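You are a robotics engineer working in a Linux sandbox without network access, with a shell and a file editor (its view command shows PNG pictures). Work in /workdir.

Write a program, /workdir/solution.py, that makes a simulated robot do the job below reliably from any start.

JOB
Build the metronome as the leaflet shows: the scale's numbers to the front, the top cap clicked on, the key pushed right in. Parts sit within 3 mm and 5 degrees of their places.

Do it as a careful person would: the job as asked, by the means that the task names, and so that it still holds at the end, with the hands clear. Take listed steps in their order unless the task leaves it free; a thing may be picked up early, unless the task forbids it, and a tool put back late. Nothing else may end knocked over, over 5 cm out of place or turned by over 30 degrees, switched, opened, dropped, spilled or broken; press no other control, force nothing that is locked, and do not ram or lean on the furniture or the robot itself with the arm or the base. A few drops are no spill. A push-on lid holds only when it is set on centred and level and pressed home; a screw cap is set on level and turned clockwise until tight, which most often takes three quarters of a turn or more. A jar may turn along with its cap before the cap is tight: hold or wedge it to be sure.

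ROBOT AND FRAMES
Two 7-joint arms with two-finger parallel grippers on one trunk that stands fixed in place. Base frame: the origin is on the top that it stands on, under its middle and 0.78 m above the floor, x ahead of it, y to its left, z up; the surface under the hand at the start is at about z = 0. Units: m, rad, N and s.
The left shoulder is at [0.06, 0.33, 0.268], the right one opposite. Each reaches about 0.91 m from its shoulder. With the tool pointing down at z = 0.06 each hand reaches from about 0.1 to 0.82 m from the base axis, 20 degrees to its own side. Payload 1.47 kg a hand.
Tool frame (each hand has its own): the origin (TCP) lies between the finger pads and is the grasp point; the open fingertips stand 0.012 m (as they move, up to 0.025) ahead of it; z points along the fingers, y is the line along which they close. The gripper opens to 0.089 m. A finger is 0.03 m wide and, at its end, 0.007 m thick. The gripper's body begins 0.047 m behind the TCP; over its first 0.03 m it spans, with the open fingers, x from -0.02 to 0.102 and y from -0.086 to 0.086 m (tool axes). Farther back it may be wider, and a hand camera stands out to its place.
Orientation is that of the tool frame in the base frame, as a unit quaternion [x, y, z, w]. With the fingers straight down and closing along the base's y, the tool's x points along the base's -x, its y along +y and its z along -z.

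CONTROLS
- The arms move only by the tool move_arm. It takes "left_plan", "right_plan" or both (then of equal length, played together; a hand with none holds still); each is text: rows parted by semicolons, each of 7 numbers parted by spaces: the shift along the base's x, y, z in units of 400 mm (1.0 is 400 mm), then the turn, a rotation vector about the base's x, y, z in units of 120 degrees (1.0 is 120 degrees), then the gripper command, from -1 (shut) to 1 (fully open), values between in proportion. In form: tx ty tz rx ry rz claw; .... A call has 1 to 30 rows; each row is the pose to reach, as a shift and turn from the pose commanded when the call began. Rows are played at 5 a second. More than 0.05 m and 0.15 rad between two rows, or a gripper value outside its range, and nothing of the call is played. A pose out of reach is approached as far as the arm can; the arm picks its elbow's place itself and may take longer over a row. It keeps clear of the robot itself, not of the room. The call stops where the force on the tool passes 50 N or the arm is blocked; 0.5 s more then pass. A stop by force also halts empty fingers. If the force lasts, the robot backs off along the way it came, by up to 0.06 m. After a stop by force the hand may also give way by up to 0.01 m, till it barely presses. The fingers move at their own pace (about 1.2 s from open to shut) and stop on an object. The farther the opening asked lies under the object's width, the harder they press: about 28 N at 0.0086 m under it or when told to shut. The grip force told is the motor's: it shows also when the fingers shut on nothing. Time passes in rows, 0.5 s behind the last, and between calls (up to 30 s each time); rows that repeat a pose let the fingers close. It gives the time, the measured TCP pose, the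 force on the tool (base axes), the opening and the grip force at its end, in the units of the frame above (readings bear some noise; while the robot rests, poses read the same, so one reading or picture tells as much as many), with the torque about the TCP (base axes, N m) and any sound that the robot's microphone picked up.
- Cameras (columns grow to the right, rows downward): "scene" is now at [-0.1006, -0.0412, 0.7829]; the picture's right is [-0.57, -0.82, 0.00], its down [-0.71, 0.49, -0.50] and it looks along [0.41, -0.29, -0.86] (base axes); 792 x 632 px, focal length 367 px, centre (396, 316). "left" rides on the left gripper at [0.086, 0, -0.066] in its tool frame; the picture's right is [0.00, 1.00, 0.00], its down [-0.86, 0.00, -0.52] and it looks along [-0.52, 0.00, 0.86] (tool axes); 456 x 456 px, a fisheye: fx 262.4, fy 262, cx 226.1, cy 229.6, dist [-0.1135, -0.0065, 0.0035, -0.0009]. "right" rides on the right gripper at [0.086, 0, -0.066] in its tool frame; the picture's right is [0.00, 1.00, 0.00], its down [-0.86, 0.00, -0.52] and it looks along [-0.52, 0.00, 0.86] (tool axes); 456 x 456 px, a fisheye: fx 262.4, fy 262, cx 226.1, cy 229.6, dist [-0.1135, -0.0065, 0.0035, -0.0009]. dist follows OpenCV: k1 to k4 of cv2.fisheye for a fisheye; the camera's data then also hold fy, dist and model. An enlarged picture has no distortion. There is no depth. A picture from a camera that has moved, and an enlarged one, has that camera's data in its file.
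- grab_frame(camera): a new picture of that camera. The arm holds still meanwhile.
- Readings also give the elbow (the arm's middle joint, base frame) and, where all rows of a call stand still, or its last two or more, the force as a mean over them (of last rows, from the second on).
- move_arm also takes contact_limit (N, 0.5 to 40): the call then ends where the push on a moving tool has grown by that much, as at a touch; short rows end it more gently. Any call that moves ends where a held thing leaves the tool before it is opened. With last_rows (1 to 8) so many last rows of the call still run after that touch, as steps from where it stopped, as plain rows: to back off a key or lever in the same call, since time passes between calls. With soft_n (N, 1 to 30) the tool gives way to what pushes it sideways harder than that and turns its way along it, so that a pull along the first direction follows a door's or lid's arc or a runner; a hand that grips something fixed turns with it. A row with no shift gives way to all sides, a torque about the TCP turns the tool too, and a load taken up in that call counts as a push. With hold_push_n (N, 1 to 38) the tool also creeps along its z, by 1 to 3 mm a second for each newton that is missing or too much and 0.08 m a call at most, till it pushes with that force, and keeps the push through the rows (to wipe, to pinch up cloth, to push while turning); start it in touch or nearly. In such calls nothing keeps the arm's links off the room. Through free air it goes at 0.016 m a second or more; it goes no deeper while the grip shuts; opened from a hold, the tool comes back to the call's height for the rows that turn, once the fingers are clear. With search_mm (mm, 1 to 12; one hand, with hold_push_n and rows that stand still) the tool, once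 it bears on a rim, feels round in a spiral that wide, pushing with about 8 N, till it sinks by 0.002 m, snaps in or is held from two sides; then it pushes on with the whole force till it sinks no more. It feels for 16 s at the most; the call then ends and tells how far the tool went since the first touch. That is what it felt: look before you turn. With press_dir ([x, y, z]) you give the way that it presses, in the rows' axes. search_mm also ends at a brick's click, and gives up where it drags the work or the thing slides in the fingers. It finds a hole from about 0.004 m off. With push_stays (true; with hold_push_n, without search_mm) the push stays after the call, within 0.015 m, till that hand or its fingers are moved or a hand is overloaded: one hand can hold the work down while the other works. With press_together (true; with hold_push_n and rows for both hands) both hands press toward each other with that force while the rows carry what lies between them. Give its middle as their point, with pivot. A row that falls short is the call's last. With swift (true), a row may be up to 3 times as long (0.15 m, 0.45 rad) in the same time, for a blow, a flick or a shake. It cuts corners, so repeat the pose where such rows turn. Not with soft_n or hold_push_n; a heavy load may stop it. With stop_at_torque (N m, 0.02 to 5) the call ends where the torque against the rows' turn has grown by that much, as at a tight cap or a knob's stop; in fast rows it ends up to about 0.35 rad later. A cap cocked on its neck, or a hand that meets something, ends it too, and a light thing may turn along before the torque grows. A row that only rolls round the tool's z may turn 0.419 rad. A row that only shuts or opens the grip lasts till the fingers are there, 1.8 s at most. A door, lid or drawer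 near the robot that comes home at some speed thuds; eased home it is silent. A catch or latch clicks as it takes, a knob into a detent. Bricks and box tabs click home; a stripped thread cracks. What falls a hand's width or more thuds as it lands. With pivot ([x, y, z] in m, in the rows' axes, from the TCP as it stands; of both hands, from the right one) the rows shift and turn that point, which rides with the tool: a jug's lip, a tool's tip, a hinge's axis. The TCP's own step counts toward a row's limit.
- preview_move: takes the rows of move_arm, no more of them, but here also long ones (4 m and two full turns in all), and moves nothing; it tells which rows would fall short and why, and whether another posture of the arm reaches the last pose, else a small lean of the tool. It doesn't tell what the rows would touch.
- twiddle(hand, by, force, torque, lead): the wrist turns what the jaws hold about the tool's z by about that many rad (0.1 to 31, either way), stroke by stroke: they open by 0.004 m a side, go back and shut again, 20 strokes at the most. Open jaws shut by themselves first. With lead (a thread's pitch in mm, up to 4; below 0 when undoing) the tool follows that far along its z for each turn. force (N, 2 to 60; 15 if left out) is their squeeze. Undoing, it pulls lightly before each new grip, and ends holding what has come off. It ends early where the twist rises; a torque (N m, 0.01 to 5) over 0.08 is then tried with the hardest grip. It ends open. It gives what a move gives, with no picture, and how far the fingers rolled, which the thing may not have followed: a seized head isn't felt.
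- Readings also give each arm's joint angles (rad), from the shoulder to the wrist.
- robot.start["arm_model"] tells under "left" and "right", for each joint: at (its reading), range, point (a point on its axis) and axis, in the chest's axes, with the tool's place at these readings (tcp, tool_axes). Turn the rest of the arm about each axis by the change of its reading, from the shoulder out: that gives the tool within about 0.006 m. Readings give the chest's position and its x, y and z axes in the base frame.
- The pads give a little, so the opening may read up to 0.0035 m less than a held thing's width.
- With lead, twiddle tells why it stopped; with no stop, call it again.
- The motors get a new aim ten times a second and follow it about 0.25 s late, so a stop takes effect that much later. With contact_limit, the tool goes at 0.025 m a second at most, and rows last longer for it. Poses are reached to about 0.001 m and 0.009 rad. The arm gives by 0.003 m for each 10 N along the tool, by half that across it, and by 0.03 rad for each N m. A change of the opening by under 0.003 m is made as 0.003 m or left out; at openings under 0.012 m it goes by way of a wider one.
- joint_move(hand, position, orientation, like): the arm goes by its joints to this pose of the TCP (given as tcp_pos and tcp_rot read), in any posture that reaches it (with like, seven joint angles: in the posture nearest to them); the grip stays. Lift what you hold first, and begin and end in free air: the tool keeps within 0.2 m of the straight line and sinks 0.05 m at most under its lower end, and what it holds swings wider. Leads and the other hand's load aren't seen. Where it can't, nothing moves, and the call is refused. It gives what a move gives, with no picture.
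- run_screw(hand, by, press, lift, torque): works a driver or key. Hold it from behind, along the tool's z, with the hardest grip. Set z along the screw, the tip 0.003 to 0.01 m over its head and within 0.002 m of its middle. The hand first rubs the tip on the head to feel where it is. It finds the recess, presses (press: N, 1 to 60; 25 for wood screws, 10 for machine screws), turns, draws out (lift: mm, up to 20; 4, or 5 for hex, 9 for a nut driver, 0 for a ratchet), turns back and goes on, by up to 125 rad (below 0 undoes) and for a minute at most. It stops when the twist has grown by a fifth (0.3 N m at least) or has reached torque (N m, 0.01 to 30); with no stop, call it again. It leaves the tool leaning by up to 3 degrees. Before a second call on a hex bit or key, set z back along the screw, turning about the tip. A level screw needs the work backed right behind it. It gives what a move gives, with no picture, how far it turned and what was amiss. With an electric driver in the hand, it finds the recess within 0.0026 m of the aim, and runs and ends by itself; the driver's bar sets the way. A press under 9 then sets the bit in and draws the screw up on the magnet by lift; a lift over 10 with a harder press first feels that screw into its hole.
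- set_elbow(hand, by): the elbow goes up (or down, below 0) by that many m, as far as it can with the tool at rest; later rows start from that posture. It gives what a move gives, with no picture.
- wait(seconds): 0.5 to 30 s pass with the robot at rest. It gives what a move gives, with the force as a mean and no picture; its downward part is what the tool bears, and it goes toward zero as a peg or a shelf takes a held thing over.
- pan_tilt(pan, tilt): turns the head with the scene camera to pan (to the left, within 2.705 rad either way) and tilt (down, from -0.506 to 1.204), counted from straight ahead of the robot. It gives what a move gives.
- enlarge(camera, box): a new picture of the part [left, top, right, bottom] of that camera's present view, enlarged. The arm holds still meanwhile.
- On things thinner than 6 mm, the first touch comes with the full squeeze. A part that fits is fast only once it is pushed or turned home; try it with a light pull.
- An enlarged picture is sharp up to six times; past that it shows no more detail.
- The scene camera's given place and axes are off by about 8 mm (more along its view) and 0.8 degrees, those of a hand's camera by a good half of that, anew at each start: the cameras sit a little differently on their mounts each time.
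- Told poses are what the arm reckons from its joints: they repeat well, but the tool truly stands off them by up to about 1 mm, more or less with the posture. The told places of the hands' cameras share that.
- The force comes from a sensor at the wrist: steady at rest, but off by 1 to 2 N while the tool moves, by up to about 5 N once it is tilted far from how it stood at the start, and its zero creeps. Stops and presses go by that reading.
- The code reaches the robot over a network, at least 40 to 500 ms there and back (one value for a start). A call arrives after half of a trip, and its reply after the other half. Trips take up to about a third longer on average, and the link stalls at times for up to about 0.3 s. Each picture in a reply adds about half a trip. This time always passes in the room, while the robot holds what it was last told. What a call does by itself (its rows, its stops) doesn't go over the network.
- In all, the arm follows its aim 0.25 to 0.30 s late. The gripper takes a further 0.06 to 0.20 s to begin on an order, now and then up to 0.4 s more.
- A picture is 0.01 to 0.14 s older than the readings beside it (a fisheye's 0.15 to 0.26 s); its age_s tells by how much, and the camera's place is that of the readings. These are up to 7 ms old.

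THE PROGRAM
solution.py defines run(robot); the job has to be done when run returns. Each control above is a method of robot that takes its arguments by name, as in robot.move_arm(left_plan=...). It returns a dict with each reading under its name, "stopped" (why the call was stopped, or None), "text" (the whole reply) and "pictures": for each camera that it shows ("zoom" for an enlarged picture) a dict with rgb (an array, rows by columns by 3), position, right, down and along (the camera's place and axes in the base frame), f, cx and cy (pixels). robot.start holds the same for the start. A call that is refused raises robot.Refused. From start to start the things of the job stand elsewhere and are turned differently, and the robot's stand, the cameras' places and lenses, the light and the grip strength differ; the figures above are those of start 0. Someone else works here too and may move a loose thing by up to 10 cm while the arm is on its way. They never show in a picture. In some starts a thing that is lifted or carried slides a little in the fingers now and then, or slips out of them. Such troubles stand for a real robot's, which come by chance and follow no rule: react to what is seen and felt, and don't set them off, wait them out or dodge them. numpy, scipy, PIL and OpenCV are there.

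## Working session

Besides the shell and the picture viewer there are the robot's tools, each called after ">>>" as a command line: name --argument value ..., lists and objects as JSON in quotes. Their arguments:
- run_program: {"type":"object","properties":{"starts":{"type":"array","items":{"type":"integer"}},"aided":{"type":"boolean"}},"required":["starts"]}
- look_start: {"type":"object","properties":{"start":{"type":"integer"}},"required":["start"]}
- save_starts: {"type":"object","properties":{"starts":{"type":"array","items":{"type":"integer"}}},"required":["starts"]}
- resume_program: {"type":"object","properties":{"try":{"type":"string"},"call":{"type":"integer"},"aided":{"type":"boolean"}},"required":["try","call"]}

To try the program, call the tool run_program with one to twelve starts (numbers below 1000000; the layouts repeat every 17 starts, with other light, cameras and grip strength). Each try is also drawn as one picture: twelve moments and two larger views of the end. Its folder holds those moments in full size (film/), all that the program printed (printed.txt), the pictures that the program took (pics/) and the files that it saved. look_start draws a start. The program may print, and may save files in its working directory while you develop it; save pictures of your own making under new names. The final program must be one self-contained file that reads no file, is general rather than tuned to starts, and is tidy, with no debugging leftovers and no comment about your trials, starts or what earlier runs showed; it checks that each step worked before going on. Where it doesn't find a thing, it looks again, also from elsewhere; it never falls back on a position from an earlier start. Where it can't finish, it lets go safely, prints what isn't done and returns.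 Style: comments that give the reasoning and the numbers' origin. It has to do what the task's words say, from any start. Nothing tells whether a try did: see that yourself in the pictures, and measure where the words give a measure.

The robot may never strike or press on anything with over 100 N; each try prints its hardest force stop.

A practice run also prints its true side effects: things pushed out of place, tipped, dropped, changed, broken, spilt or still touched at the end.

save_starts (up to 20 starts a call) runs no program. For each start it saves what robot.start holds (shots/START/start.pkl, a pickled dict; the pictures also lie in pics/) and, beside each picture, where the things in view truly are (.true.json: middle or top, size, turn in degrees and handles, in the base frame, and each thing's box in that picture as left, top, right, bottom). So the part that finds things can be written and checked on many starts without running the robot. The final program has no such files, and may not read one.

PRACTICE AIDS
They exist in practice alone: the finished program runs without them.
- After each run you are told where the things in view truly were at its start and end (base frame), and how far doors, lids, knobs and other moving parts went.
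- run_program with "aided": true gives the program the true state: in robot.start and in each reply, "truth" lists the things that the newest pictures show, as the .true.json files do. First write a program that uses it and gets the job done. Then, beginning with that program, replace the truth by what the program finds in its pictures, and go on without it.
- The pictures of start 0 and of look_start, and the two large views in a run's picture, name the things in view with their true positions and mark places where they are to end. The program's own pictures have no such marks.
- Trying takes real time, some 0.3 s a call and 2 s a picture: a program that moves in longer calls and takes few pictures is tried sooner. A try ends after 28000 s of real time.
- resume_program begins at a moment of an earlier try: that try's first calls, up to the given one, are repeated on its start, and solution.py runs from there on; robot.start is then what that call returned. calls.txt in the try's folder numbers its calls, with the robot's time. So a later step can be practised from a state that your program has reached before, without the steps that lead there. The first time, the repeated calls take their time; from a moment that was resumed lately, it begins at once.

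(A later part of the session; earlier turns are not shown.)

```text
truly, parts that move: desk calculator seven button slides from 0 (shut) to 3 (open) mm: -0 at the start, -0 to -0 on the way, -0 at the end; desk calculator eight button slides from 0 (shut) to 3 (open) mm: -0 at the start, -0 to -0 on the way, -0 at the end; desk calculator four button slides from 0 (shut) to 3 (open) mm: -0 at the start, -0 to -0 on the way, -0 at the end; desk calculator five button slides from 0 (shut) to 3 (open) mm: -0 at the start, -0 to -0 on the way, -0 at the end; desk calculator nine button slides from 0 (shut) to 3 (open) mm: -0 at the start, -0 to -0 on the way, -0 at the end; desk calculator one button slides from 0 (shut) to 3 (open) mm: -0 at the start, -0 to -0 on the way, -0 at the end; ultrasonic cleaner start button slides from 0 (shut) to 3 (open) mm: -0 at the start, -0 to -0 on the way, -0 at the end; ultrasonic cleaner lid turns from 0 (shut) to 100 (open) degrees: -0 at the start, -0 to -0 on the way, -0 at the end
Trying again: the movement is not where it was.
The metronome is built.

start 3004: the program ran to its end; ended at 854 s after 371 calls; force stops 0; side effects: none; picture: runs/063_start3004/film.png
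truly, at the start (base frame, m): clockwork movement middle [0.2, -0.106, 0.028], turned 147.0 degrees; tempo scale middle [0.309, -0.175, 0.083], turned -90.0 degrees; pendulum rod middle [0.302, -0.103, 0.086], turned -90.0 degrees; sliding weight middle [0.196, -0.03, 0.016], turned 44.0 degrees; pyramid case middle [0.2, -0.471, 0.1], turned -93.0 degrees; winding key middle [0.211, -0.601, 0.022], turned -90.0 degrees; top cap middle [0.321, -0.59, 0.022], turned 154.0 degrees; mug middle [0.588, -0.119, 0.588], turned -95.0 degrees; desk calculator seven button middle [0.552, -0.255, 0.561], slid to -0.0 (shut 0.0, open 0.003); desk calculator eight button middle [0.578, -0.255, 0.561], slid to -0.0 (shut 0.0, open 0.003); desk calculator four button middle [0.552, -0.281, 0.561], slid to -0.0 (shut 0.0, open 0.003); desk calculator nine button middle [0.604, -0.254, 0.561], slid to -0.0 (shut 0.0, open 0.003); desk calculator middle [0.591, -0.272, 0.549], turned 2.0 degrees; desk calculator five button middle [0.578, -0.281, 0.561], slid to -0.0 (shut 0.0, open 0.003); bench lamp middle [0.501, 0.01, 0.228], turned -90.0 degrees; desk calculator one button middle [0.553, -0.307, 0.561], slid to -0.0 (shut 0.0, open 0.003)
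truly, at the end (base frame, m): clockwork movement middle [0.258, -0.308, 0.044], turned -92.0 degrees; tempo scale middle [0.255, -0.308, 0.127], turned -92.0 degrees; pendulum rod middle [0.239, -0.31, 0.115], turned -106.0 degrees; sliding weight middle [0.239, -0.31, 0.135], turned -24.0 degrees; pyramid case middle [0.259, -0.308, 0.116], turned -90.0 degrees; winding key middle [0.255, -0.352, 0.047], turned -91.0 degrees; top cap middle [0.246, -0.308, 0.219], turned -90.0 degrees; ultrasonic cleaner lid middle [0.497, -0.66, 0.124], turned to -0.0 degrees (shut 0.0, open 100.0); ultrasonic cleaner start button middle [0.407, -0.72, 0.048], slid to -0.0 (shut 0.0, open 0.003); ultrasonic cleaner middle [0.478, -0.66, 0.06], turned -90.0 degrees; leaflet middle [0.45, -0.31, 0.154], turned -90.0 degrees; metronome plinth middle [0.26, -0.309, 0.023], turned -90.0 degrees; project board middle [0.259, -0.31, 0.019], turned -90.0 degrees; silver bangle middle [0.28, -0.82, 0.006], turned 0.0 degrees; battery tester middle [0.592, 0.047, 0.563], turned 5.0 degrees; cell phone middle [0.594, 0.024, 0.545], turned -77.0 degrees
truly, parts that move: desk calculator seven button slides from 0 (shut) to 3 (open) mm: -0 at the start, -0 to -0 on the way, -0 at the end; desk calculator eight button slides from 0 (shut) to 3 (open) mm: -0 at the start, -0 to -0 on the way, -0 at the end; desk calculator four button slides from 0 (shut) to 3 (open) mm: -0 at the start, -0 to -0 on the way, -0 at the end; desk calculator nine button slides from 0 (shut) to 3 (open) mm: -0 at the start, -0 to -0 on the way, -0 at the end; desk calculator five button slides from 0 (shut) to 3 (open) mm: -0 at the start, -0 to -0 on the way, -0 at the end; desk calculator one button slides from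 0 (shut) to 3 (open) mm: -0 at the start, -0 to -0 on the way, -0 at the end; ultrasonic cleaner start button slides from 0 (shut) to 3 (open) mm: -0 at the start, -0 to -0 on the way, -0 at the end; ultrasonic cleaner lid turns from 0 (shut) to 100 (open) degrees: -0 at the start, -0 to -0 on the way, -0 at the end
Trying again: the movement slipped out of the fingers.
The metronome is built.

start 3005: the program ran to its end; ended at 574 s after 320 calls; force stops 0; side effects: none; picture: runs/063_start3005/film.png
truly, at the start (base frame, m): clockwork movement middle [0.23, -0.041, 0.028], turned 107.0 degrees; tempo scale middle [0.309, -0.175, 0.083], turned -90.0 degrees; pendulum rod middle [0.302, -0.103, 0.086], turned -90.0 degrees; sliding weight middle [0.258, -0.207, 0.016], turned -30.0 degrees; pyramid case middle [0.272, -0.485, 0.1], turned -96.0 degrees; winding key middle [0.212, -0.601, 0.022], turned -90.0 degrees; top cap middle [0.297, -0.595, 0.022], turned -90.0 degrees; mug middle [0.588, -0.119, 0.588], turned -95.0 degrees; silver bangle middle [0.28, -0.82, 0.006], turned 0.0 degrees; desk calculator seven button middle [0.553, -0.264, 0.561], slid to -0.0 (shut 0.0, open 0.003); desk calculator eight button middle [0.579, -0.26, 0.561], slid to -0.0 (shut 0.0, open 0.003); desk calculator four button middle [0.558, -0.29, 0.561], slid to -0.0 (shut 0.0, open 0.003); desk calculator nine button middle [0.604, -0.255, 0.561], slid to -0.0 (shut 0.0, open 0.003); desk calculator middle [0.595, -0.275, 0.549], turned 10.0 degrees; desk calculator five button middle [0.583, -0.285, 0.561], slid to -0.0 (shut 0.0, open 0.003); ultrasonic cleaner start button middle [0.407, -0.72, 0.048], slid to -0.0 (shut 0.0, open 0.003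)
truly, at the end (base frame, m): clockwork movement middle [0.258, -0.308, 0.044], turned -92.0 degrees; tempo scale middle [0.256, -0.308, 0.127], turned -92.0 degrees; pendulum rod middle [0.24, -0.31, 0.115], turned -106.0 degrees; sliding weight middle [0.24, -0.312, 0.135], turned -70.0 degrees; pyramid case middle [0.26, -0.311, 0.116], turned -90.0 degrees; winding key middle [0.254, -0.352, 0.047], turned -92.0 degrees; top cap middle [0.247, -0.311, 0.219], turned -90.0 degrees; ultrasonic cleaner lid middle [0.497, -0.66, 0.124], turned to -0.0 degrees (shut 0.0, open 100.0); ultrasonic cleaner start button middle [0.407, -0.72, 0.048], slid to -0.0 (shut 0.0, open 0.003); ultrasonic cleaner middle [0.478, -0.66, 0.06], turned -90.0 degrees; leaflet middle [0.45, -0.31, 0.154], turned -90.0 degrees; battery tester middle [0.581, 0.069, 0.563], turned 4.0 degrees; battery tester contact spring middle [0.562, 0.039, 0.574], slid to -0.0 (shut 0.0, open 0.002); metronome plinth middle [0.26, -0.309, 0.023], turned -90.0 degrees; cell phone middle [0.583, 0.045, 0.545], turned -78.0 degrees; project board middle [0.259, -0.31, 0.019], turned -90.0 degrees
truly, parts that move: desk calculator seven button slides from 0 (shut) to 3 (open) mm: -0 at the start, -0 to -0 on the way, -0 at the end; desk calculator eight button slides from 0 (shut) to 3 (open) mm: -0 at the start, -0 to -0 on the way, -0 at the end; desk calculator four button slides from 0 (shut) to 3 (open) mm: -0 at the start, -0 to -0 on the way, -0 at the end; desk calculator nine button slides from 0 (shut) to 3 (open) mm: -0 at the start, -0 to -0 on the way, -0 at the end; desk calculator five button slides from 0 (shut) to 3 (open) mm: -0 at the start, -0 to -0 on the way, -0 at the end; ultrasonic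 cleaner start button slides from 0 (shut) to 3 (open) mm: -0 at the start, -0 to -0 on the way, -0 at the end; ultrasonic cleaner lid turns from 0 (shut) to 100 (open) degrees: -0 at the start, -0 to -0 on the way, -0 at the end; desk calculator one button slides from 0 (shut) to 3 (open) mm: -0 at the start, -0 to -0 on the way, -0 at the end
The metronome is built.

start 3006: the program ran to its end; ended at 1037 s after 512 calls; force stops 0; side effects: none; picture: runs/063_start3006/film.png
truly, at the start (base frame, m): clockwork movement middle [0.258, -0.187, 0.028], turned -6.0 degrees; tempo scale middle [0.309, -0.175, 0.083], turned -90.0 degrees; pendulum rod middle [0.302, -0.103, 0.086], turned -90.0 degrees; sliding weight middle [0.26, -0.127, 0.016], turned -98.0 degrees; pyramid case middle [0.222, -0.452, 0.1], turned 78.0 degrees; winding key middle [0.211, -0.601, 0.022], turned -90.0 degrees; top cap middle [0.286, -0.592, 0.022], turned -72.0 degrees; mug middle [0.588, -0.119, 0.588], turned -95.0 degrees; desk calculator seven button middle [0.542, -0.258, 0.561], slid to -0.0 (shut 0.0, open 0.003); desk calculator eight button middle [0.568, -0.256, 0.561], slid to -0.0 (shut 0.0, open 0.003); silver bangle middle [0.28, -0.82, 0.006], turned 0.0 degrees; desk calculator four button middle [0.544, -0.284, 0.561], slid to -0.0 (shut 0.0, open 0.003); desk calculator nine button middle [0.594, -0.254, 0.561], slid to -0.0 (shut 0.0, open 0.003); desk calculator middle [0.582, -0.273, 0.549], turned 4.0 degrees; desk calculator five button middle [0.57, -0.282, 0.561], slid to -0.0 (shut 0.0, open 0.003); desk calculator one button middle [0.546, -0.31, 0.561], slid to -0.0 (shut 0.0, open 0.003)
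truly, at the end (base frame, m): clockwork movement middle [0.257, -0.309, 0.044], turned -92.0 degrees; tempo scale middle [0.255, -0.309, 0.127], turned -93.0 degrees; pendulum rod middle [0.239, -0.31, 0.115], turned -106.0 degrees; sliding weight middle [0.238, -0.311, 0.135], turned -130.0 degrees; pyramid case middle [0.258, -0.31, 0.116], turned -90.0 degrees; winding key middle [0.254, -0.353, 0.047], turned -91.0 degrees; top cap middle [0.245, -0.31, 0.219], turned -90.0 degrees; ultrasonic cleaner lid middle [0.497, -0.66, 0.124], turned to -0.0 degrees (shut 0.0, open 100.0); ultrasonic cleaner start button middle [0.407, -0.72, 0.048], slid to -0.0 (shut 0.0, open 0.003); ultrasonic cleaner middle [0.478, -0.66, 0.06], turned -90.0 degrees; leaflet middle [0.45, -0.31, 0.154], turned -90.0 degrees; metronome plinth middle [0.259, -0.31, 0.023], turned -90.0 degrees; cell phone middle [0.58, 0.027, 0.545], turned -75.0 degrees; project board middle [0.259, -0.31, 0.019], turned -90.0 degrees; silver bangle middle [0.28, -0.82, 0.006], turned 0.0 degrees; running medal middle [0.36, -0.83, 0.003], turned 0.0 degrees
truly, parts that move: desk calculator seven button slides from 0 (shut) to 3 (open) mm: -0 at the start, -0 to -0 on the way, -0 at the end; desk calculator eight button slides from 0 (shut) to 3 (open) mm: -0 at the start, -0 to -0 on the way, -0 at the end; desk calculator four button slides from 0 (shut) to 3 (open) mm: -0 at the start, -0 to -0 on the way, -0 at the end; desk calculator nine button slides from 0 (shut) to 3 (open) mm: -0 at the start, -0 to -0 on the way, -0 at the end; desk calculator five button slides from 0 (shut) to 3 (open) mm: -0 at the start, -0 to -0 on the way, -0 at the end; desk calculator one button slides from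 0 (shut) to 3 (open) mm: -0 at the start, -0 to -0 on the way, -0 at the end; ultrasonic cleaner start button slides from 0 (shut) to 3 (open) mm: -0 at the start, -0 to -0 on the way, -0 at the end; ultrasonic cleaner lid turns from 0 (shut) to 100 (open) degrees: -0 at the start, -0 to -0 on the way, -0 at the end
Trying again: the movement slipped out of the fingers.
Trying again: the movement slipped out of the fingers.
The metronome is built.

start 3007: the program ran to its end; ended at 1496 s after 645 calls; force stops 0; side effects: none; picture: runs/063_start3007/film.png
truly, at the start (base frame, m): clockwork movement middle [0.258, -0.047, 0.028], turned -159.0 degrees; tempo scale middle [0.309, -0.175, 0.083], turned -90.0 degrees; pendulum rod middle [0.302, -0.103, 0.086], turned -90.0 degrees; sliding weight middle [0.264, -0.199, 0.016], turned -72.0 degrees; pyramid case middle [0.265, -0.463, 0.1], turned 80.0 degrees; winding key middle [0.212, -0.601, 0.022], turned -90.0 degrees; top cap middle [0.297, -0.595, 0.022], turned -90.0 degrees; mug middle [0.588, -0.119, 0.588], turned -95.0 degrees; desk calculator seven button middle [0.546, -0.265, 0.561], slid to -0.0 (shut 0.0, open 0.003); desk calculator eight button middle [0.572, -0.26, 0.561], slid to -0.0 (shut 0.0, open 0.003); desk calculator four button middle [0.551, -0.29, 0.561], slid to -0.0 (shut 0.0, open 0.003); desk calculator nine button middle [0.597, -0.255, 0.561], slid to -0.0 (shut 0.0, open 0.003); desk calculator middle [0.588, -0.275, 0.549], turned 11.0 degrees; desk calculator five button middle [0.577, -0.285, 0.561], slid to -0.0 (shut 0.0, open 0.003); bench lamp middle [0.501, 0.01, 0.228], turned -90.0 degrees; desk calculator divide button middle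 [0.623, -0.25, 0.561], slid to -0.0 (shut 0.0, open 0.003)
truly, at the end (base frame, m): clockwork movement middle [0.257, -0.304, 0.044], turned -92.0 degrees; tempo scale middle [0.255, -0.303, 0.127], turned -92.0 degrees; pendulum rod middle [0.236, -0.303, 0.115], turned -129.0 degrees; sliding weight middle [0.235, -0.302, 0.135], turned 95.0 degrees; pyramid case middle [0.256, -0.296, 0.119], turned -93.0 degrees; winding key middle [0.253, -0.348, 0.048], turned -91.0 degrees; top cap middle [0.243, -0.291, 0.221], turned -93.0 degrees; ultrasonic cleaner lid middle [0.497, -0.66, 0.124], turned to -0.0 degrees (shut 0.0, open 100.0); ultrasonic cleaner start button middle [0.407, -0.72, 0.048], slid to -0.0 (shut 0.0, open 0.003); ultrasonic cleaner middle [0.478, -0.66, 0.06], turned -90.0 degrees; rechargeable battery middle [0.6, 0.109, 0.547], turned -82.0 degrees; leaflet middle [0.45, -0.31, 0.154], turned -90.0 degrees; metronome plinth middle [0.259, -0.304, 0.023], turned -91.0 degrees; project board middle [0.259, -0.308, 0.019], turned -90.0 degrees; battery tester middle [0.585, 0.037, 0.563], turned 5.0 degrees; silver bangle middle [0.28, -0.82, 0.006], turned 0.0 degrees
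truly, parts that move: desk calculator seven button slides from 0 (shut) to 3 (open) mm: -0 at the start, -0 to -0 on the way, -0 at the end; desk calculator eight button slides from 0 (shut) to 3 (open) mm: -0 at the start, -0 to -0 on the way, -0 at the end; desk calculator four button slides from 0 (shut) to 3 (open) mm: -0 at the start, -0 to -0 on the way, -0 at the end; desk calculator nine button slides from 0 (shut) to 3 (open) mm: -0 at the start, -0 to -0 on the way, -0 at the end; desk calculator five button slides from 0 (shut) to 3 (open) mm: -0 at the start, -0 to -0 on the way, -0 at the end; desk calculator divide button slides from 0 (shut) to 3 (open) mm: -0 at the start, -0 to -0 on the way, -0 at the end; ultrasonic cleaner start button slides from 0 (shut) to 3 (open) mm: -0 at the start, -0 to -0 on the way, -0 at the end; ultrasonic cleaner lid turns from 0 (shut) to 100 (open) degrees: -0 at the start, -0 to -0 on the way, -0 at the end
Trying again: the key slipped out of the fingers.
The metronome is built.

start 3008: the program ran to its end; ended at 599 s after 320 calls; force stops 0; side effects: none; picture: runs/063_start3008/film.png
truly, at the start (base frame, m): clockwork movement middle [0.259, -0.253, 0.028], turned -87.0 degrees; tempo scale middle [0.309, -0.225, 0.083], turned -90.0 degrees; pendulum rod middle [0.302, -0.153, 0.086], turned -90.0 degrees; sliding weight middle [0.278, -0.072, 0.016], turned 61.0 degrees; pyramid case middle [0.232, -0.541, 0.1], turned 174.0 degrees; winding key middle [0.211, -0.651, 0.022], turned -90.0 degrees; top cap middle [0.296, -0.645, 0.022], turned -90.0 degrees; cell phone middle [0.593, -0.034, 0.545], turned -85.0 degrees; battery tester middle [0.594, -0.01, 0.563],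 turned -3.0 degrees; battery tester test button middle [0.613, -0.031, 0.576], slid to -0.0 (shut 0.0, open 0.003); mug middle [0.588, -0.169, 0.588], turned -95.0 degrees; bench lamp middle [0.501, -0.04, 0.228], turned -90.0 degrees; desk calculator seven button middle [0.555, -0.319, 0.561], slid to -0.0 (shut 0.0, open 0.003); desk calculator eight button middle [0.581, -0.318, 0.561], slid to -0.0 (shut 0.0, open 0.003); desk calculator four button middle [0.555, -0.345, 0.561], slid to -0.0 (shut 0.0, open 0.003); silver bangle middle [0.28, -0.87, 0.006], turned 0.0 degrees
truly, at the end (base frame, m): clockwork movement middle [0.258, -0.358, 0.044], turned -92.0 degrees; tempo scale middle [0.256, -0.358, 0.127], turned -92.0 degrees; pendulum rod middle [0.24, -0.36, 0.115], turned -106.0 degrees; sliding weight middle [0.24, -0.361, 0.135], turned 21.0 degrees; pyramid case middle [0.259, -0.359, 0.116], turned -90.0 degrees; winding key middle [0.255, -0.402, 0.046], turned -91.0 degrees; top cap middle [0.246, -0.359, 0.219], turned -90.0 degrees; ultrasonic cleaner lid middle [0.497, -0.71, 0.124], turned to -0.0 degrees (shut 0.0, open 100.0); ultrasonic cleaner start button middle [0.407, -0.77, 0.048], slid to -0.0 (shut 0.0, open 0.003); ultrasonic cleaner middle [0.478, -0.71, 0.06], turned -90.0 degrees; leaflet middle [0.45, -0.36, 0.154], turned -90.0 degrees; metronome plinth middle [0.26, -0.359, 0.023], turned -90.0 degrees; project board middle [0.259, -0.36, 0.019], turned -90.0 degrees; silver bangle middle [0.28, -0.87, 0.006], turned 0.0 degrees; battery tester middle [0.594, -0.01, 0.563], turned -3.0 degrees; cell phone middle [0.593, -0.034, 0.545], turned -85.0 degrees
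truly, parts that move: battery tester test button slides from 0 (shut) to 3 (open) mm: -0 at the start, -0 to -0 on the way, -0 at the end; desk calculator seven button slides from 0 (shut) to 3 (open) mm: -0 at the start, -0 to -0 on the way, -0 at the end; desk calculator eight button slides from 0 (shut) to 3 (open) mm: -0 at the start, -0 to -0 on the way, -0 at the end; desk calculator four button slides from 0 (shut) to 3 (open) mm: -0 at the start, -0 to -0 on the way, -0 at the end; ultrasonic cleaner lid turns from 0 (shut) to 100 (open) degrees: -0 at the start, -0 to -0 on the way, -0 at the end; ultrasonic cleaner start button slides from 0 (shut) to 3 (open) mm: -0 at the start, -0 to -0 on the way, -0 at the end; desk calculator one button slides from 0 (shut) to 3 (open) mm: -0 at the start, -0 to -0 on the way, -0 at the end; desk calculator clear button slides from 0 (shut) to 3 (open) mm: -0 at the start, -0 to -0 on the way, -0 at the end
The metronome is built.

start 3009: the program ran to its end; ended at 646 s after 330 calls; force stops 0; side effects: none; picture: runs/063_start3009/film.png
truly, at the start (base frame, m): clockwork movement middle [0.211, -0.015, 0.028], turned 26.0 degrees; tempo scale middle [0.309, -0.175, 0.083], turned -90.0 degrees; pendulum rod middle [0.302, -0.103, 0.086], turned -90.0 degrees; sliding weight middle [0.221, -0.147, 0.016], turned 131.0 degrees; pyramid case middle [0.233, -0.477, 0.1], turned -25.0 degrees; winding key middle [0.211, -0.601, 0.022], turned -90.0 degrees; top cap middle [0.31, -0.601, 0.022], turned 94.0 degrees; mug middle [0.588, -0.119, 0.588], turned -95.0 degrees; desk calculator seven button middle [0.541, -0.261, 0.561], slid to -0.0 (shut 0.0, open 0.003); desk calculator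 eight button middle [0.566, -0.258, 0.561], slid to -0.0 (shut 0.0, open 0.003); desk calculator four button middle [0.544, -0.287, 0.561], slid to -0.0 (shut 0.0, open 0.003); silver bangle middle [0.28, -0.82, 0.006], turned 0.0 degrees; desk calculator nine button middle [0.592, -0.255, 0.561], slid to -0.0 (shut 0.0, open 0.003); desk calculator middle [0.582, -0.275, 0.549], turned 7.0 degrees; bench lamp middle [0.501, 0.01, 0.228], turned -90.0 degrees; ultrasonic cleaner start button middle [0.407, -0.72, 0.048], slid to -0.0 (shut 0.0, open 0.003)
truly, at the end (base frame, m): clockwork movement middle [0.258, -0.309, 0.044], turned -92.0 degrees; tempo scale middle [0.256, -0.308, 0.127], turned -92.0 degrees; pendulum rod middle [0.24, -0.311, 0.115], turned -106.0 degrees; sliding weight middle [0.24, -0.312, 0.135], turned 83.0 degrees; pyramid case middle [0.26, -0.31, 0.116], turned -90.0 degrees; winding key middle [0.255, -0.353, 0.047], turned -91.0 degrees; top cap middle [0.247, -0.31, 0.219], turned -90.0 degrees; ultrasonic cleaner lid middle [0.497, -0.66, 0.124], turned to -0.0 degrees (shut 0.0, open 100.0); ultrasonic cleaner start button middle [0.407, -0.72, 0.048], slid to -0.0 (shut 0.0, open 0.003); ultrasonic cleaner middle [0.478, -0.66, 0.06], turned -90.0 degrees; leaflet middle [0.45, -0.31, 0.154], turned -90.0 degrees; metronome plinth middle [0.26, -0.31, 0.023], turned -90.0 degrees; project board middle [0.259, -0.31, 0.019], turned -90.0 degrees; silver bangle middle [0.28, -0.82, 0.006], turned 0.0 degrees; running medal middle [0.36, -0.83, 0.003], turned 0.0 degrees; pencil cup middle [0.6, -0.52, 0.048], turned 0.0 degrees
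truly, parts that move: desk calculator seven button slides from 0 (shut) to 3 (open) mm: -0 at the start, -0 to -0 on the way, -0 at the end; desk calculator eight button slides from 0 (shut) to 3 (open) mm: -0 at the start, -0 to -0 on the way, -0 at the end; desk calculator four button slides from 0 (shut) to 3 (open) mm: -0 at the start, -0 to -0 on the way, -0 at the end; desk calculator nine button slides from 0 (shut) to 3 (open) mm: -0 at the start, -0 to -0 on the way, -0 at the end; ultrasonic cleaner start button slides from 0 (shut) to 3 (open) mm: -0 at the start, -0 to -0 on the way, -0 at the end; ultrasonic cleaner lid turns from 0 (shut) to 100 (open) degrees: -0 at the start, -0 to -0 on the way, -0 at the end; bench lamp switch slides from 0 (shut) to 2 (open) mm: -0 at the start, -0 to -0 on the way, -0 at the end
The metronome is built.

start 3010: the program ran to its end; ended at 737 s after 384 calls; force stops 0; side effects: none; picture: runs/063_start3010/film.png
truly, at the start (base frame, m): clockwork movement middle [0.219, -0.02, 0.028], turned -85.0 degrees; tempo scale middle [0.309, -0.175, 0.083], turned -90.0 degrees; pendulum rod middle [0.302, -0.103, 0.086], turned -90.0 degrees; sliding weight middle [0.214, -0.165, 0.016], turned 12.0 degrees; pyramid case middle [0.196, -0.472, 0.1], turned 40.0 degrees; winding key middle [0.211, -0.601, 0.022], turned -90.0 degrees; top cap middle [0.296, -0.595, 0.022], turned -90.0 degrees; mug middle [0.588, -0.119, 0.588], turned -95.0 degrees; desk calculator seven button middle [0.554, -0.271, 0.561], slid to -0.0 (shut 0.0, open 0.003); desk calculator eight button middle [0.58, -0.269, 0.561], slid to -0.0 (shut 0.0, open 0.003); desk calculator four button middle [0.555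, -0.297, 0.561], slid to -0.0 (shut 0.0, open 0.003); desk calculator nine button middle [0.606, -0.268, 0.561], slid to -0.0 (shut 0.0, open 0.003); desk calculator middle [0.594, -0.287, 0.549], turned 3.0 degrees; bench lamp middle [0.501, 0.01, 0.228], turned -90.0 degrees; desk calculator five button middle [0.581, -0.295, 0.561], slid to -0.0 (shut 0.0, open 0.003); silver bangle middle [0.28, -0.82, 0.006], turned 0.0 degrees
truly, at the end (base frame, m): clockwork movement middle [0.258, -0.308, 0.044], turned -92.0 degrees; tempo scale middle [0.256, -0.309, 0.127], turned -92.0 degrees; pendulum rod middle [0.24, -0.31, 0.115], turned -106.0 degrees; sliding weight middle [0.24, -0.311, 0.135], turned -34.0 degrees; pyramid case middle [0.259, -0.311, 0.116], turned -90.0 degrees; winding key middle [0.254, -0.352, 0.047], turned -92.0 degrees; top cap middle [0.246, -0.311, 0.219], turned -90.0 degrees; ultrasonic cleaner lid middle [0.497, -0.66, 0.124], turned to -0.0 degrees (shut 0.0, open 100.0); ultrasonic cleaner start button middle [0.407, -0.72, 0.048], slid to -0.0 (shut 0.0, open 0.003); ultrasonic cleaner middle [0.478, -0.66, 0.06], turned -90.0 degrees; leaflet middle [0.45, -0.31, 0.154], turned -90.0 degrees; metronome plinth middle [0.26, -0.309, 0.023], turned -90.0 degrees; project board middle [0.259, -0.31, 0.019], turned -90.0 degrees; silver bangle middle [0.28, -0.82, 0.006], turned 0.0 degrees; battery tester middle [0.59, 0.036, 0.563], turned 0.0 degrees; cell phone middle [0.59, 0.013, 0.545], turned -82.0 degrees
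truly, parts that move: desk calculator seven button slides from 0 (shut) to 3 (open) mm: -0 at the start, -0 to -0 on the way, -0 at the end; desk calculator eight button slides from 0 (shut) to 3 (open) mm: -0 at the start, -0 to -0 on the way, -0 at the end; desk calculator four button slides from 0 (shut) to 3 (open) mm: -0 at the start, -0 to -0 on the way, -0 at the end; desk calculator nine button slides from 0 (shut) to 3 (open) mm: -0 at the start, -0 to -0 on the way, -0 at the end; desk calculator five button slides from 0 (shut) to 3 (open) mm: -0 at the start, -0 to -0 on the way, -0 at the end; ultrasonic cleaner start button slides from 0 (shut) to 3 (open) mm: -0 at the start, -0 to -0 on the way, -0 at the end; ultrasonic cleaner lid turns from 0 (shut) to 100 (open) degrees: -0 at the start, -0 to -0 on the way, -0 at the end; desk calculator one button slides from 0 (shut) to 3 (open) mm: -0 at the start, -0 to -0 on the way, -0 at the end
Trying again: the movement slipped out of the fingers.
The metronome is built.

start 3011: the program ran to its end; ended at 677 s after 364 calls; force stops 0; side effects: none; picture: runs/063_start3011/film.png
truly, at the start (base frame, m): clockwork movement middle [0.22, -0.066, 0.028], turned 63.0 degrees; tempo scale middle [0.309, -0.225, 0.083], turned -90.0 degrees; pendulum rod middle [0.302, -0.153, 0.086], turned -90.0 degrees; sliding weight middle [0.225, -0.255, 0.016], turned 172.0 degrees; pyramid case middle [0.208, -0.508, 0.1], turned -150.0 degrees; winding key middle [0.211, -0.651, 0.022], turned -90.0 degrees; top cap middle [0.326, -0.65, 0.022], turned -69.0 degrees; cell phone middle [0.58, -0.024, 0.545], turned -78.0 degrees; battery tester middle [0.578, -0.001, 0.563],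 turned 4.0 degrees; mug middle [0.588, -0.169, 0.588], turned -95.0 degrees; silver bangle middle [0.28, -0.87, 0.006], turned 0.0 degrees; bench lamp middle [0.501, -0.04, 0.228], turned -90.0 degrees; ultrasonic cleaner start button middle [0.407, -0.77, 0.048], slid to -0.0 (shut 0.0, open 0.003); desk calculator seven button middle [0.547, -0.32, 0.561], slid to -0.0 (shut 0.0, open 0.003); desk calculator eight button middle [0.572, -0.317, 0.561], slid to -0.0 (shut 0.0, open 0.003); running medal middle [0.36, -0.88, 0.003], turned 0.0 degrees
truly, at the end (base frame, m): clockwork movement middle [0.258, -0.359, 0.044], turned -92.0 degrees; tempo scale middle [0.255, -0.359, 0.127], turned -91.0 degrees; pendulum rod middle [0.238, -0.36, 0.115], turned -107.0 degrees; sliding weight middle [0.238, -0.36, 0.135], turned 21.0 degrees; pyramid case middle [0.259, -0.359, 0.116], turned -90.0 degrees; winding key middle [0.255, -0.403, 0.046], turned -90.0 degrees; top cap middle [0.246, -0.359, 0.219], turned 91.0 degrees; ultrasonic cleaner lid middle [0.497, -0.71, 0.124], turned to -0.0 degrees (shut 0.0, open 100.0); ultrasonic cleaner start button middle [0.407, -0.77, 0.048], slid to -0.0 (shut 0.0, open 0.003); ultrasonic cleaner middle [0.478, -0.71, 0.06], turned -90.0 degrees; leaflet middle [0.45, -0.36, 0.154], turned -90.0 degrees; metronome plinth middle [0.26, -0.36, 0.023], turned -90.0 degrees; battery tester middle [0.578, -0.001, 0.563], turned 4.0 degrees; battery tester contact spring middle [0.559, -0.031, 0.574], slid to -0.0 (shut 0.0, open 0.002); project board middle [0.259, -0.36, 0.019], turned -90.0 degrees; cell phone middle [0.58, -0.024, 0.545], turned -78.0 degrees
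truly, parts that move: ultrasonic cleaner start button slides from 0 (shut) to 3 (open) mm: -0 at the start, -0 to -0 on the way, -0 at the end; desk calculator seven button slides from 0 (shut) to 3 (open) mm: -0 at the start, -0 to -0 on the way, -0 at the end; desk calculator eight button slides from 0 (shut) to 3 (open) mm: -0 at the start, -0 to -0 on the way, -0 at the end; ultrasonic cleaner lid turns from 0 (shut) to 100 (open) degrees: -0 at the start, -0 to -0 on the way, -0 at the end; desk calculator four button slides from 0 (shut) to 3 (open) mm: -0 at the start, -0 to -0 on the way, -0 at the end; desk calculator one button slides from 0 (shut) to 3 (open) mm: -0 at the start, -0 to -0 on the way, -0 at the end; desk calculator clear button slides from 0 (shut) to 3 (open) mm: -0 at the start, -0 to -0 on the way, -0 at the end; desk calculator five button slides from 0 (shut) to 3 (open) mm: -0 at the start, -0 to -0 on the way, -0 at the end
Trying again: the weight is not where it was.
The metronome is built.
```

```bash
cd /workdir && cat src/h_eyes.py && ls runs/063_start3002/pics && cat runs/063_start3002/calls.txt | cut -c1-200
```

```text
# ---------------------------------------------------------------------- eyes

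SURE = 0.55             # true fits find over half of their edges
FOUND = 0.42            # chance fits of all but the smallest part find a third at the most
GLIMPSED = 0.35         # enough where a part is known to be, though partly hidden
STANDING = (4, 4, 0.5, 0.3, 0.3, 5)     # spreads for a part that stands on the mat
IN_HAND = (2, 1, 2, 0.7, 1.5, 1)        # and for one in the fingers, in the tool's axes
# How a part may give way in the fingers: how far down, within what spreads, and by how much
# that fit must be the better one. The cap rolls on its knob; the key's height shows poorly;
# the scale's long edges fit at any height, so that only its foot tells.
SLIDES = {"cap": ([0], (2, 0.7, 3, 8, 8, 4), 0.06), "key": ([8], (1, 1, 6, 0.7, 1.5, 1), 0.1),
          "scale": ([12, 30], (1, 1, 9, 0.7, 5, 1), 0.01), "any": ([12], (1, 1, 9, 0.7, 5, 1), 0.06)}
# For looking over the board: the y looked at, the distance and the hand's yaw.
LOOKOUTS = ((-0.2, 0.48, -90), (0.2, 0.38, -90), (0.03, 0.4, 90), (0.25, 0.3, 90),
            (-0.15, 0.42, 90), (-0.3, 0.42, 0), (0, 0.45, 0))


def best(results):
    return max(results, key=lambda result: result[1], default=(None, 0.0))


class Eyes:
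    """Takes the camera round, and keeps the parts' poses on the bench up to date."""

    def __init__(self, robot, bench, hand, helper):
        self.bench, self.hand, self.arm = bench, hand, hand.arm
        self.camera, self.side = Camera(robot, self.arm), Camera(robot, helper.arm, self.arm)
        self.first_views = []   # of the board, before anything was moved

    def fly(self, place, yaw, lean=0):
        """A move high over the bench, for as long as nothing is known of it."""
        goal = hand_pose(place, yaw * DEG, lean * DEG)
        rows = rows_between(self.arm.aim, goal, swing=yaw * DEG - self.arm.wound_yaw())
        if self.arm.play(rows + [goal] * 2):
            raise Trouble("the arm was stopped on its way")

    def sightings(self, x, y):
        """Seeks the plinth from over (x, y), then looks at it from all round. Returns views with its poses."""
        shape, sightings = self.bench["plinth"].shape, []

        def sight(view, middle, half_size, stances):
            pose, share = best(fit_pose([view], shape, pose, (5, 5, 5, 0.5, 0.5, 2))
                               for pose in sweep(view, shape, middle, half_size, stances, 3))
            note("sight", share)
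            if share > FOUND:
                sightings.append((view, pose))
            return pose

        self.fly((x, y, 0.33), -90, 20)
        first = sight(self.camera.look([(0.1, y - 0.25, 0), (0.45, y + 0.25, 0)]),
                      np.array([0.28, y, BOARD_TOP]), (0.12, 0.2), headings(range(-20, 21, 4)))
        for yaw, lean in ((110, 20), (90, -10), (30, 0), (-60, -10), (-150, 0)) if sightings else ():
            fingers = hand_pose((0, 0, 0), yaw * DEG, lean * DEG)[:2, 2]
            self.fly((*first[:2, 3] - 0.1 * fingers, 0.25), yaw, lean)
            sight(self.camera.look(apply(first, shape.corners), 0.03),
                  place_of(first), (0.03, 0.03), [turn(z=yaw_of(first))])
        return sightings

    def calibrate(self):
        """Finds the plinth, and with it the board and the right camera's true mount."""
        self.fly((0.2, -0.65, 0.33), -130)
        # The work lies before the right arm: straight ahead of it, or to one side.
        for x, y in ((0.29, -0.33), (0.29, -0.48), (0.23, -0.26)):
            self.camera.mount = self.camera.told_mount
            sightings = self.sightings(x, y)
            if len(sightings) >= 4:
                board, miss = self.camera.calibrate(sightings, np.array(rectangle((-60, 60), (-60, 60), 14)) * MM)
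                note("board", board, "miss", miss)
                if miss < 8:        # pixels: the arm's own error makes a few, a false sighting tens of them
                    self.bench.board = self.bench["plinth"].pose = board
                    return
        raise Trouble("the plinth is not to be seen")

    def calibrate_side(self):
        """Corrects the left camera's mount, so that it shows the plinth where the right one does."""
        plinth = self.bench["plinth"]
        view = self.side.look(plinth.corners(), 0.04)
        pose, share = fit_pose([view], plinth.shape, plinth.pose, (8, 8, 8, 0.4, 0.4, 0.4), tries=6)
        note("side", inv(plinth.pose) @ pose, share)
        if share > GLIMPSED:
            self.side.mount = inv(view.tool) @ plinth.pose @ inv(pose) @ view.camera

    def side_view(self, part, points):
        """For a slim part, a list with the left camera's picture of the points.

        The right camera lies in the plane between the fingers, and so can hardly
        tell how such a part has slid or swung in that plane.
        """
        calibrated = self.side.mount is not self.side.told_mount
        return [self.side.look(points, 0.025)] if part.slim and calibrated else []

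    def look_at(self, point, distance, half_size, yaw=-90, slant=0):
        """Takes the empty hand to where it sees the point, from about that side."""
        self.arm.set_opening(FULL_OPENING)
        skin = hand_skin(FULL_OPENING)
        for further, change, lean in product((0, 0.05, 0.1, 0.15), (0, 20, -20, 45, -45, 90, -90, 135, -135, 180),
                                             (18 - slant, 18 - slant / 2, 5, -10)):
            pose = hand_pose((0, 0, 0), (yaw + change) * DEG, lean * DEG)
            # Past the fingers, the view is free round a line 18 degrees off the tool's axis.
            seen = place_of(self.camera.mount) + apply(turn(y=-18 * DEG), (0, 0, distance + further))
            pose = moved_to(pose, point - apply(pose, seen))
            if (self.bench.spare_reach(pose) > 0.02 and self.bench.winding(pose) > -150 * DEG
                    and self.bench.gap(apply(pose, skin), 3 * CLEAR) > 2 * CLEAR):
                self.hand.travel(pose)
                return self.camera.look([point], half_size)
        raise Trouble("there is no place to look from")

    def search(self, view, part, middle, half_size, lost):
        """The part's likeliest pose round middle, and its share of edges found."""
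        bench = self.bench
        screens = bench.things(*lost)
        likely = [part.pose] if part.fitted else [part.goal()] if part.tries and part.base.fitted else []
        for pose in likely + ([] if part.holder is None else [bench.board @ part.holder]):
            if view.shows(apply(pose, part.shape.corners)).all():
                views = [view] + self.side_view(part, apply(pose, part.shape.corners))
                pose, share = fit_pose(views, part.shape, pose, part.play, screens, tries=3)
                note("likely", part.name, inv(bench.board) @ pose, share)
                if share > FOUND + part.chance:
                    return pose, 1.0
        if part.holder is not None:
            return None, 0.0

        def stands_free(pose):
            """What seems to stand within another thing is a part of that."""
            inside = min(part.shape.gap(apply(inv(pose) @ there, shape.points()), CLEAR)
                         for shape, there in screens)
            return min(inside, bench.gap(apply(pose, part.shape.corners), CLEAR, *lost) / 3) > -1.5 * MM

        yaws = np.arange(-40, 41, 4) if part.fitted else np.arange(0, 360 / len(part.twins), 8)
        poses = sweep(view, part.shape, np.r_[middle[:2], BOARD_TOP], half_size, headings(yaws), 8)
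        return best(result for result in (fit_pose([view], part.shape, pose, STANDING) for pose in poses)
                    if stands_free(result[0]))

    def survey(self, parts):
        """Looks over the board, from one place after another, till the parts are found."""
        bench, views = self.bench, []
        found = {part: (None, 0.0) for part in parts}
        for y, distance, yaw in LOOKOUTS:
            lost = [part for part in parts if found[part][1] < SURE]
            if not lost and len(views) >= 3:
                break
            middle = apply(bench.board, (-0.02, y, 0))
            views.append(self.look_at(middle, distance, 0.5 * distance, yaw))
            for part in sorted(lost, key=lambda part: -part.size):
                pose, share = self.search(views[-1], part, middle, (0.14, 0.4 * distance), lost)
                note("find", part.name, inv(bench.board) @ pose, share) if share > 0.4 else None
                if share > max(found[part][1], FOUND):
                    found[part] = pose, share
                    bench.put(part, pose)
                if found[part][1]:
                    lost.remove(part)
        self.first_views = self.first_views or views
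        for part in parts:
            if not part.fitted:
                part.pose, part.astray = found[part][0], False
        part = bench.loose()[0]
        # After a mishap, the part whose turn it is gets a closer look.
        if found[part][1] < (SURE if part.tries < 2 else 1) or part.doubts > 1:
            self.hunt(part, views)

    def look_round(self, part):
        """Close views of the part from over it and from three sides."""
        middle = apply(part.pose, part.middle)
        return [self.look_at(middle, 0.19 + part.size / 2, 0.03 + 0.6 * part.size, yaw, slant)
                for yaw, slant in ((-90, 0), (-110, 35), (0, 35), (110, 35))]

    def leads(self, part, views):
        """Yields poses at which a part that may have fallen seems to be, the likeliest first."""
        bench = self.bench
        if part.pose is not None:
            yield part.pose
        if part.presses:
            yield part.goal()
        lists = [sweep(view, part.shape, apply(bench.board, (-0.02, y, 0)), (0.45 * distance,) * 2,
                       part.stances(), 40, before)
                 for view, before, (y, distance, _) in zip(views, self.first_views, LOOKOUTS)]
        # The third lookout is over the plinth.
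        lists.append(sweep(views[2], part.shape, apply(bench["plinth"].pose, (0, 0, PLINTH_TOP)),
                           (PLINTH_HALF,) * 2, part.stances(), 5, self.first_views[2]))
        if part.last_held is not None:
            lists.sort(key=lambda poses: norm(apply(poses[0], part.middle) - place_of(part.last_held)))
            lists.insert(2, [bench.landing(part, part.last_held)])
        for poses in zip_longest(*lists):
            yield from (pose for pose in poses if pose is not None and min(bench.gaps(part, pose)[:3]) > -6 * MM)

    def make_out(self, part, views):
        """The pose near the part's own that fits the views best, however it lies, and its share."""
        bench = self.bench
        screens, middle = bench.things(part), apply(part.pose, part.middle)
        floor = np.r_[middle[:2], bench.floor(middle)]

        def refine(pose, share_of_spreads):
            longest = pose[:3, :3] @ part.length
            about = shift(*apply(pose, part.middle)) @ turn(z=np.arctan2(longest[1], longest[0]))
            spreads = np.multiply(share_of_spreads, (part.size / MM / 10, 4, 12, 12, 12, 5))
            fitted, share = fit_pose(views, part.shape, pose, spreads, screens, about, 2)
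            return (fitted, share) if bench.bears(part, fitted) else (pose, 0.0)

        starts = [part.pose] + sweep(views[0], part.shape, floor, (0.04, 0.04), part.stances(), 5)
        results = [refine(start, 1) for start in starts]
        if part.name == "scale":        # it may even have landed on its foot
            results += [fit_pose(views, part.shape, shift(*floor) @ heading, (12, 12, 0.5, 1, 1, 25), screens, tries=2)
                        for heading in headings((0, 90))]
        pose = best(refine(best(results)[0] @ spin, 0.5) for spin in part.look_alikes)[0]
        if len(part.twins) > 2:         # it is round: the y axis is laid level, for the fingers to close along
            pose = pose @ turn(z=np.arctan2(pose[2, 1], pose[2, 0]))
        pose, share = refine(pose, 0.15)
        # A thin part's shadow tilts its fit by up to 15 degrees: what all but lies flat does lie flat.
        flat = part.nearest_rest(pose, bench.floor(apply(pose, part.middle)))
        if any(grip.low for grip in part.grips) and np.abs(apply(pose - flat, part.shape.corners)).max() < 5 * MM:
            pose = refine(flat, (0.15, 0.15, 0, 0, 0, 0.3))[0]
        # The fewer edges are in view, the more easily they find their like by chance.
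        seen, whole = (sum(len(view.edges(part.shape, pose, hiding)) for view in views)
                       for hiding in ([(bench.surroundings, bench.board), *screens], ()))
        return pose, share * min(0.5 + seen / max(whole, 1), 1)

    def hunt(self, part, views):
        """Follows up one lead after another, till the part is made out."""
        surveyed, visited, results = part.pose, list(part.dead_ends), []
        for part.pose in self.leads(part, views):
            middle = apply(part.pose, part.middle)
            if part.pose is surveyed or all(norm(middle - other) > 0.025 for other in visited):
                visited.append(middle)
                try:
                    results.append(self.make_out(part, self.look_round(part)))
                    note("hunt", part.name, middle / MM, apply(results[-1][0], part.middle) / MM, tilt_of(results[-1][0]) / DEG, results[-1][1])
                except Trouble:
                    continue
                if results[-1][1] < GLIMPSED:
                    part.dead_ends.append(middle)
                if results[-1][1] > SURE + part.chance or len(results) == 7:
                    break
        pose, share = best(results)
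        part.pose, part.doubts = surveyed, 0
        if share > FOUND + part.chance and (surveyed is None or cdist(
                apply(pose, part.shape.corners), part.corners()).min(axis=1).max() > 4 * MM):
            part.pose, part.astray, part.tumbled = pose, True, True

    def read_scale(self, scale):
        """Tells by the print which face of a scale that has tumbled is its front, and which end its top.

        The back is blank, and so are the lowest 30 mm of the front.
        """
        views = self.look_round(scale)
        strip = np.array([[(-2, y, z) for y in np.arange(-6, 6.1, 0.5)] for z in np.arange(34, 146, 0.5)]) * MM

        def evidence(pose):
            total = 0
            for view in views:
                if unit(place_of(view.camera) - apply(pose, scale.middle)) @ pose[:3, 0] < -0.25:
                    grey = sample(view.rgb.mean(axis=2).astype(np.float32) + 4, view.project(apply(pose, strip)))
                    marks = np.abs(cv2.GaussianBlur(grey, (0, 0), 1.2) / cv2.blur(grey, (3, 21)) - 1).mean(axis=1)
                    # Print varies the brightness by 4 percent and more, a blank face by under one.
                    shown = view.shows(apply(pose, strip[:, 12]), self.bench.things(scale))
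                    total += (np.minimum(marks[shown], 0.04) - 0.015).sum()
            # With nothing else to go by, its foot lies nearest to where the foot was.
            far = norm(place_of(pose) - place_of(scale.pose if scale.last_held is None else scale.last_held))
            note("print", total, far)
            return total - far

        scale.pose = max((scale.pose @ flip @ spin for flip in flips(75) for spin in spins(2)), key=evidence)

    def read_cap(self, cap):
        """Tells which of the cap's sides is the longer. Like the case's top, it is 0.6 mm off square."""
        view = self.look_at(place_of(cap.pose), 0.3, 0.04)
        self.see(cap, view=view)
        strip = np.array([[(x, y, 8) for x in np.arange(23, 30, 0.1)] for y in np.arange(-20, 20, 0.2)]) * MM

        def rim(spin):
            """Where the wood's red ends. The bevel's glint makes it fall once before, further in."""
            red, green, _ = sample(view.rgb, view.project(apply(cap.pose @ spin, strip))).mean(axis=0).T
            redness = (red - green) / (red + green + 30)
            fall = np.maximum(redness[:-4] - redness[4:], 0)
            return np.flatnonzero(fall >= 0.4 * fall.max())[-1]

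        back, left, front, right = map(rim, spins(4))
        note("rim", back + front - left - right)
        if back + front < left + right:
            cap.pose = cap.pose @ turn(z=90 * DEG)

    def see(self, part, turns=(np.eye(4),), view=None):
        """Measures a part from where the hand is."""
        view = view or self.camera.look(part.corners(), 0.015)
        pose, share = best(fit_pose([view], part.shape, part.pose @ spin,
                                    STANDING if part.holder is None else part.play,
                                    self.bench.things(part), tries=3) for spin in turns)
        note("see", part.name, inv(part.pose) @ pose, share)
        # A fit that has wandered far may have found a few edges of a part that is further off still.
        if share < (0.4 if norm(place_of(pose) - place_of(part.pose)) < 4 * MM else SURE):
            part.doubts += 1
            raise Trouble("the %s is not where it was" % part.name)
        part.pose = pose

    def see_held(self, views=None, must=True):
        """Measures how the part lies in the fingers: it may have slid down or swung."""
        hand, part = self.hand, self.hand.part
        views = views or [self.camera.look(part.corners(), 0.02)] + self.side_view(part, part.corners())
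        tool, screens = views[0].tool, self.bench.things(part)
        pads = tool @ shift(z=0.012)
        pose, share = fit_pose(views, part.shape, tool @ hand.taken, IN_HAND, screens, pads, 3)
        depths, spreads, margin = SLIDES.get(part.name, SLIDES["any"])
        slid, slid_share = best(fit_pose(views, part.shape, shift(z=-depth * MM) @ tool @ hand.taken, spreads,
                                         screens, hand_pose(place_of(pads), yaw_of(tool)), 4) for depth in depths)
        if slid_share > share + margin and norm(apply(pose - slid, part.shape.corners), axis=1).max() > 3 * MM:
            pose, share, hand.taken = slid, slid_share, inv(tool) @ slid
            note("SLID")
        note("held", part.name, inv(tool @ hand.hold) @ pose, share, slid_share)
        if share > GLIMPSED:
            part.pose, hand.hold = pose, inv(tool) @ pose
            hand.taken = hand.hold if part.slim else hand.taken
        elif must:
            raise Trouble("the %s can't be made out in the fingers" % part.name)

    def line_up(self, part, mouth, seen):
        """Measures the held part and the thing seen in the same pictures. mouth: where it is to go in."""
        both = [*part.corners(), *seen.corners()]
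        views = [self.camera.look(both, 0.008), *self.side_view(part, both),
                 self.camera.look([apply(mouth, part.nose), apply(part.pose, part.nose)], 0.03)]
        self.see_held(views)
        screens = self.bench.things(seen) if seen in self.bench.kit else [(part.shape, part.pose)]
        pose, share = fit_pose(views, seen.shape, seen.pose, np.multiply(seen.play, 0.7), screens, tries=3)
        note("base", seen.name, inv(seen.pose) @ pose, share)
        if share < GLIMPSED - 0.05:     # it lies in the hand's shadow
            raise Trouble("the %s is not where it was" % seen.name)
        if part.name != "case":     # which hides too much of the plinth for a close measure
            self.bench.put(seen, pose)

    def inspect(self, part):
        """Measures a part on its seat, and those by it, from two sides. Returns them."""
        names = {"scale": [], "rod": ["movement", "scale"], "case": [],
                 "weight": ["plinth", "movement", "scale", "rod"]}
        things = [self.bench[name] for name in names.get(part.name, [part.base.name])] + [part]
        size = max(thing.size for thing in things)
        middle = np.minimum(apply(part.pose, part.middle), (1, 1, 0.11 if part.slim else 1))
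        views = [self.look_at(middle, 0.19 + size / 2, 0.02 + 0.6 * size, yaw, 40) for yaw in part.sides]
        views += self.side_view(part, np.vstack([thing.corners() for thing in things]))
        for thing in things:
            screens = self.bench.things(thing)
            pose, share = fit_pose(views, thing.shape, thing.pose, thing.play, screens, tries=4)
            if thing is part:
                # It may also stand proud of its seat.
                proud = fit_pose(views, part.shape, part.goal(5 * MM), np.add(part.play, 2), screens, tries=4)
                note("proud", inv(part.goal()) @ proud[0], proud[1])
                pose, share = proud if proud[1] > share + 0.1 else (pose, share)
            note("check", thing.name, inv(thing.goal() if thing.base else self.bench.board) @ pose, share)
            if share > GLIMPSED + thing.chance:
                self.bench.put(thing, pose)
            elif thing is part or thing.name in ("scale", "rod"):
                thing.fitted = False
                raise Trouble("the %s is not on its seat" % thing.name)
        return things

    def see_weight(self):
        """Measures the weight through the case's window. Returns whether it was made out."""
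        plinth, weight = self.bench["plinth"], self.bench["weight"]
        close = self.look_at(place_of(weight.ideal()), 0.26, 0.04, 165, 30)
        wide = self.camera.look(plinth.corners(), 0.02)
        self.bench.put(plinth, fit_pose([wide], plinth.shape, plinth.pose, plinth.play,
                                        self.bench.things(plinth), tries=3)[0])
        weight.pose, share = fit_pose([close], weight.shape, weight.ideal(), (2.5, 2.5, 0.2, 1, 1, 0), tries=4)
        note("window", weight.off_centre() / MM, share)
        return share > GLIMPSED / 2     # it is dark in there
000_left.json
000_left.png
000_right.json
000_right.png
000_scene.json
000_scene.png
009_zoom.json
009_zoom.png
012_zoom.json
012_zoom.png
014_zoom.json
014_zoom.png
1 0.9 s move_arm
2 4.7 s move_arm
3 6.1 s move_arm
4 8.8 s move_arm
5 11.2 s move_arm
6 14.2 s move_arm
7 14.2 s enlarge
8 17.1 s move_arm
9 17.2 s enlarge
10 20.4 s move_arm
11 20.5 s enlarge
```

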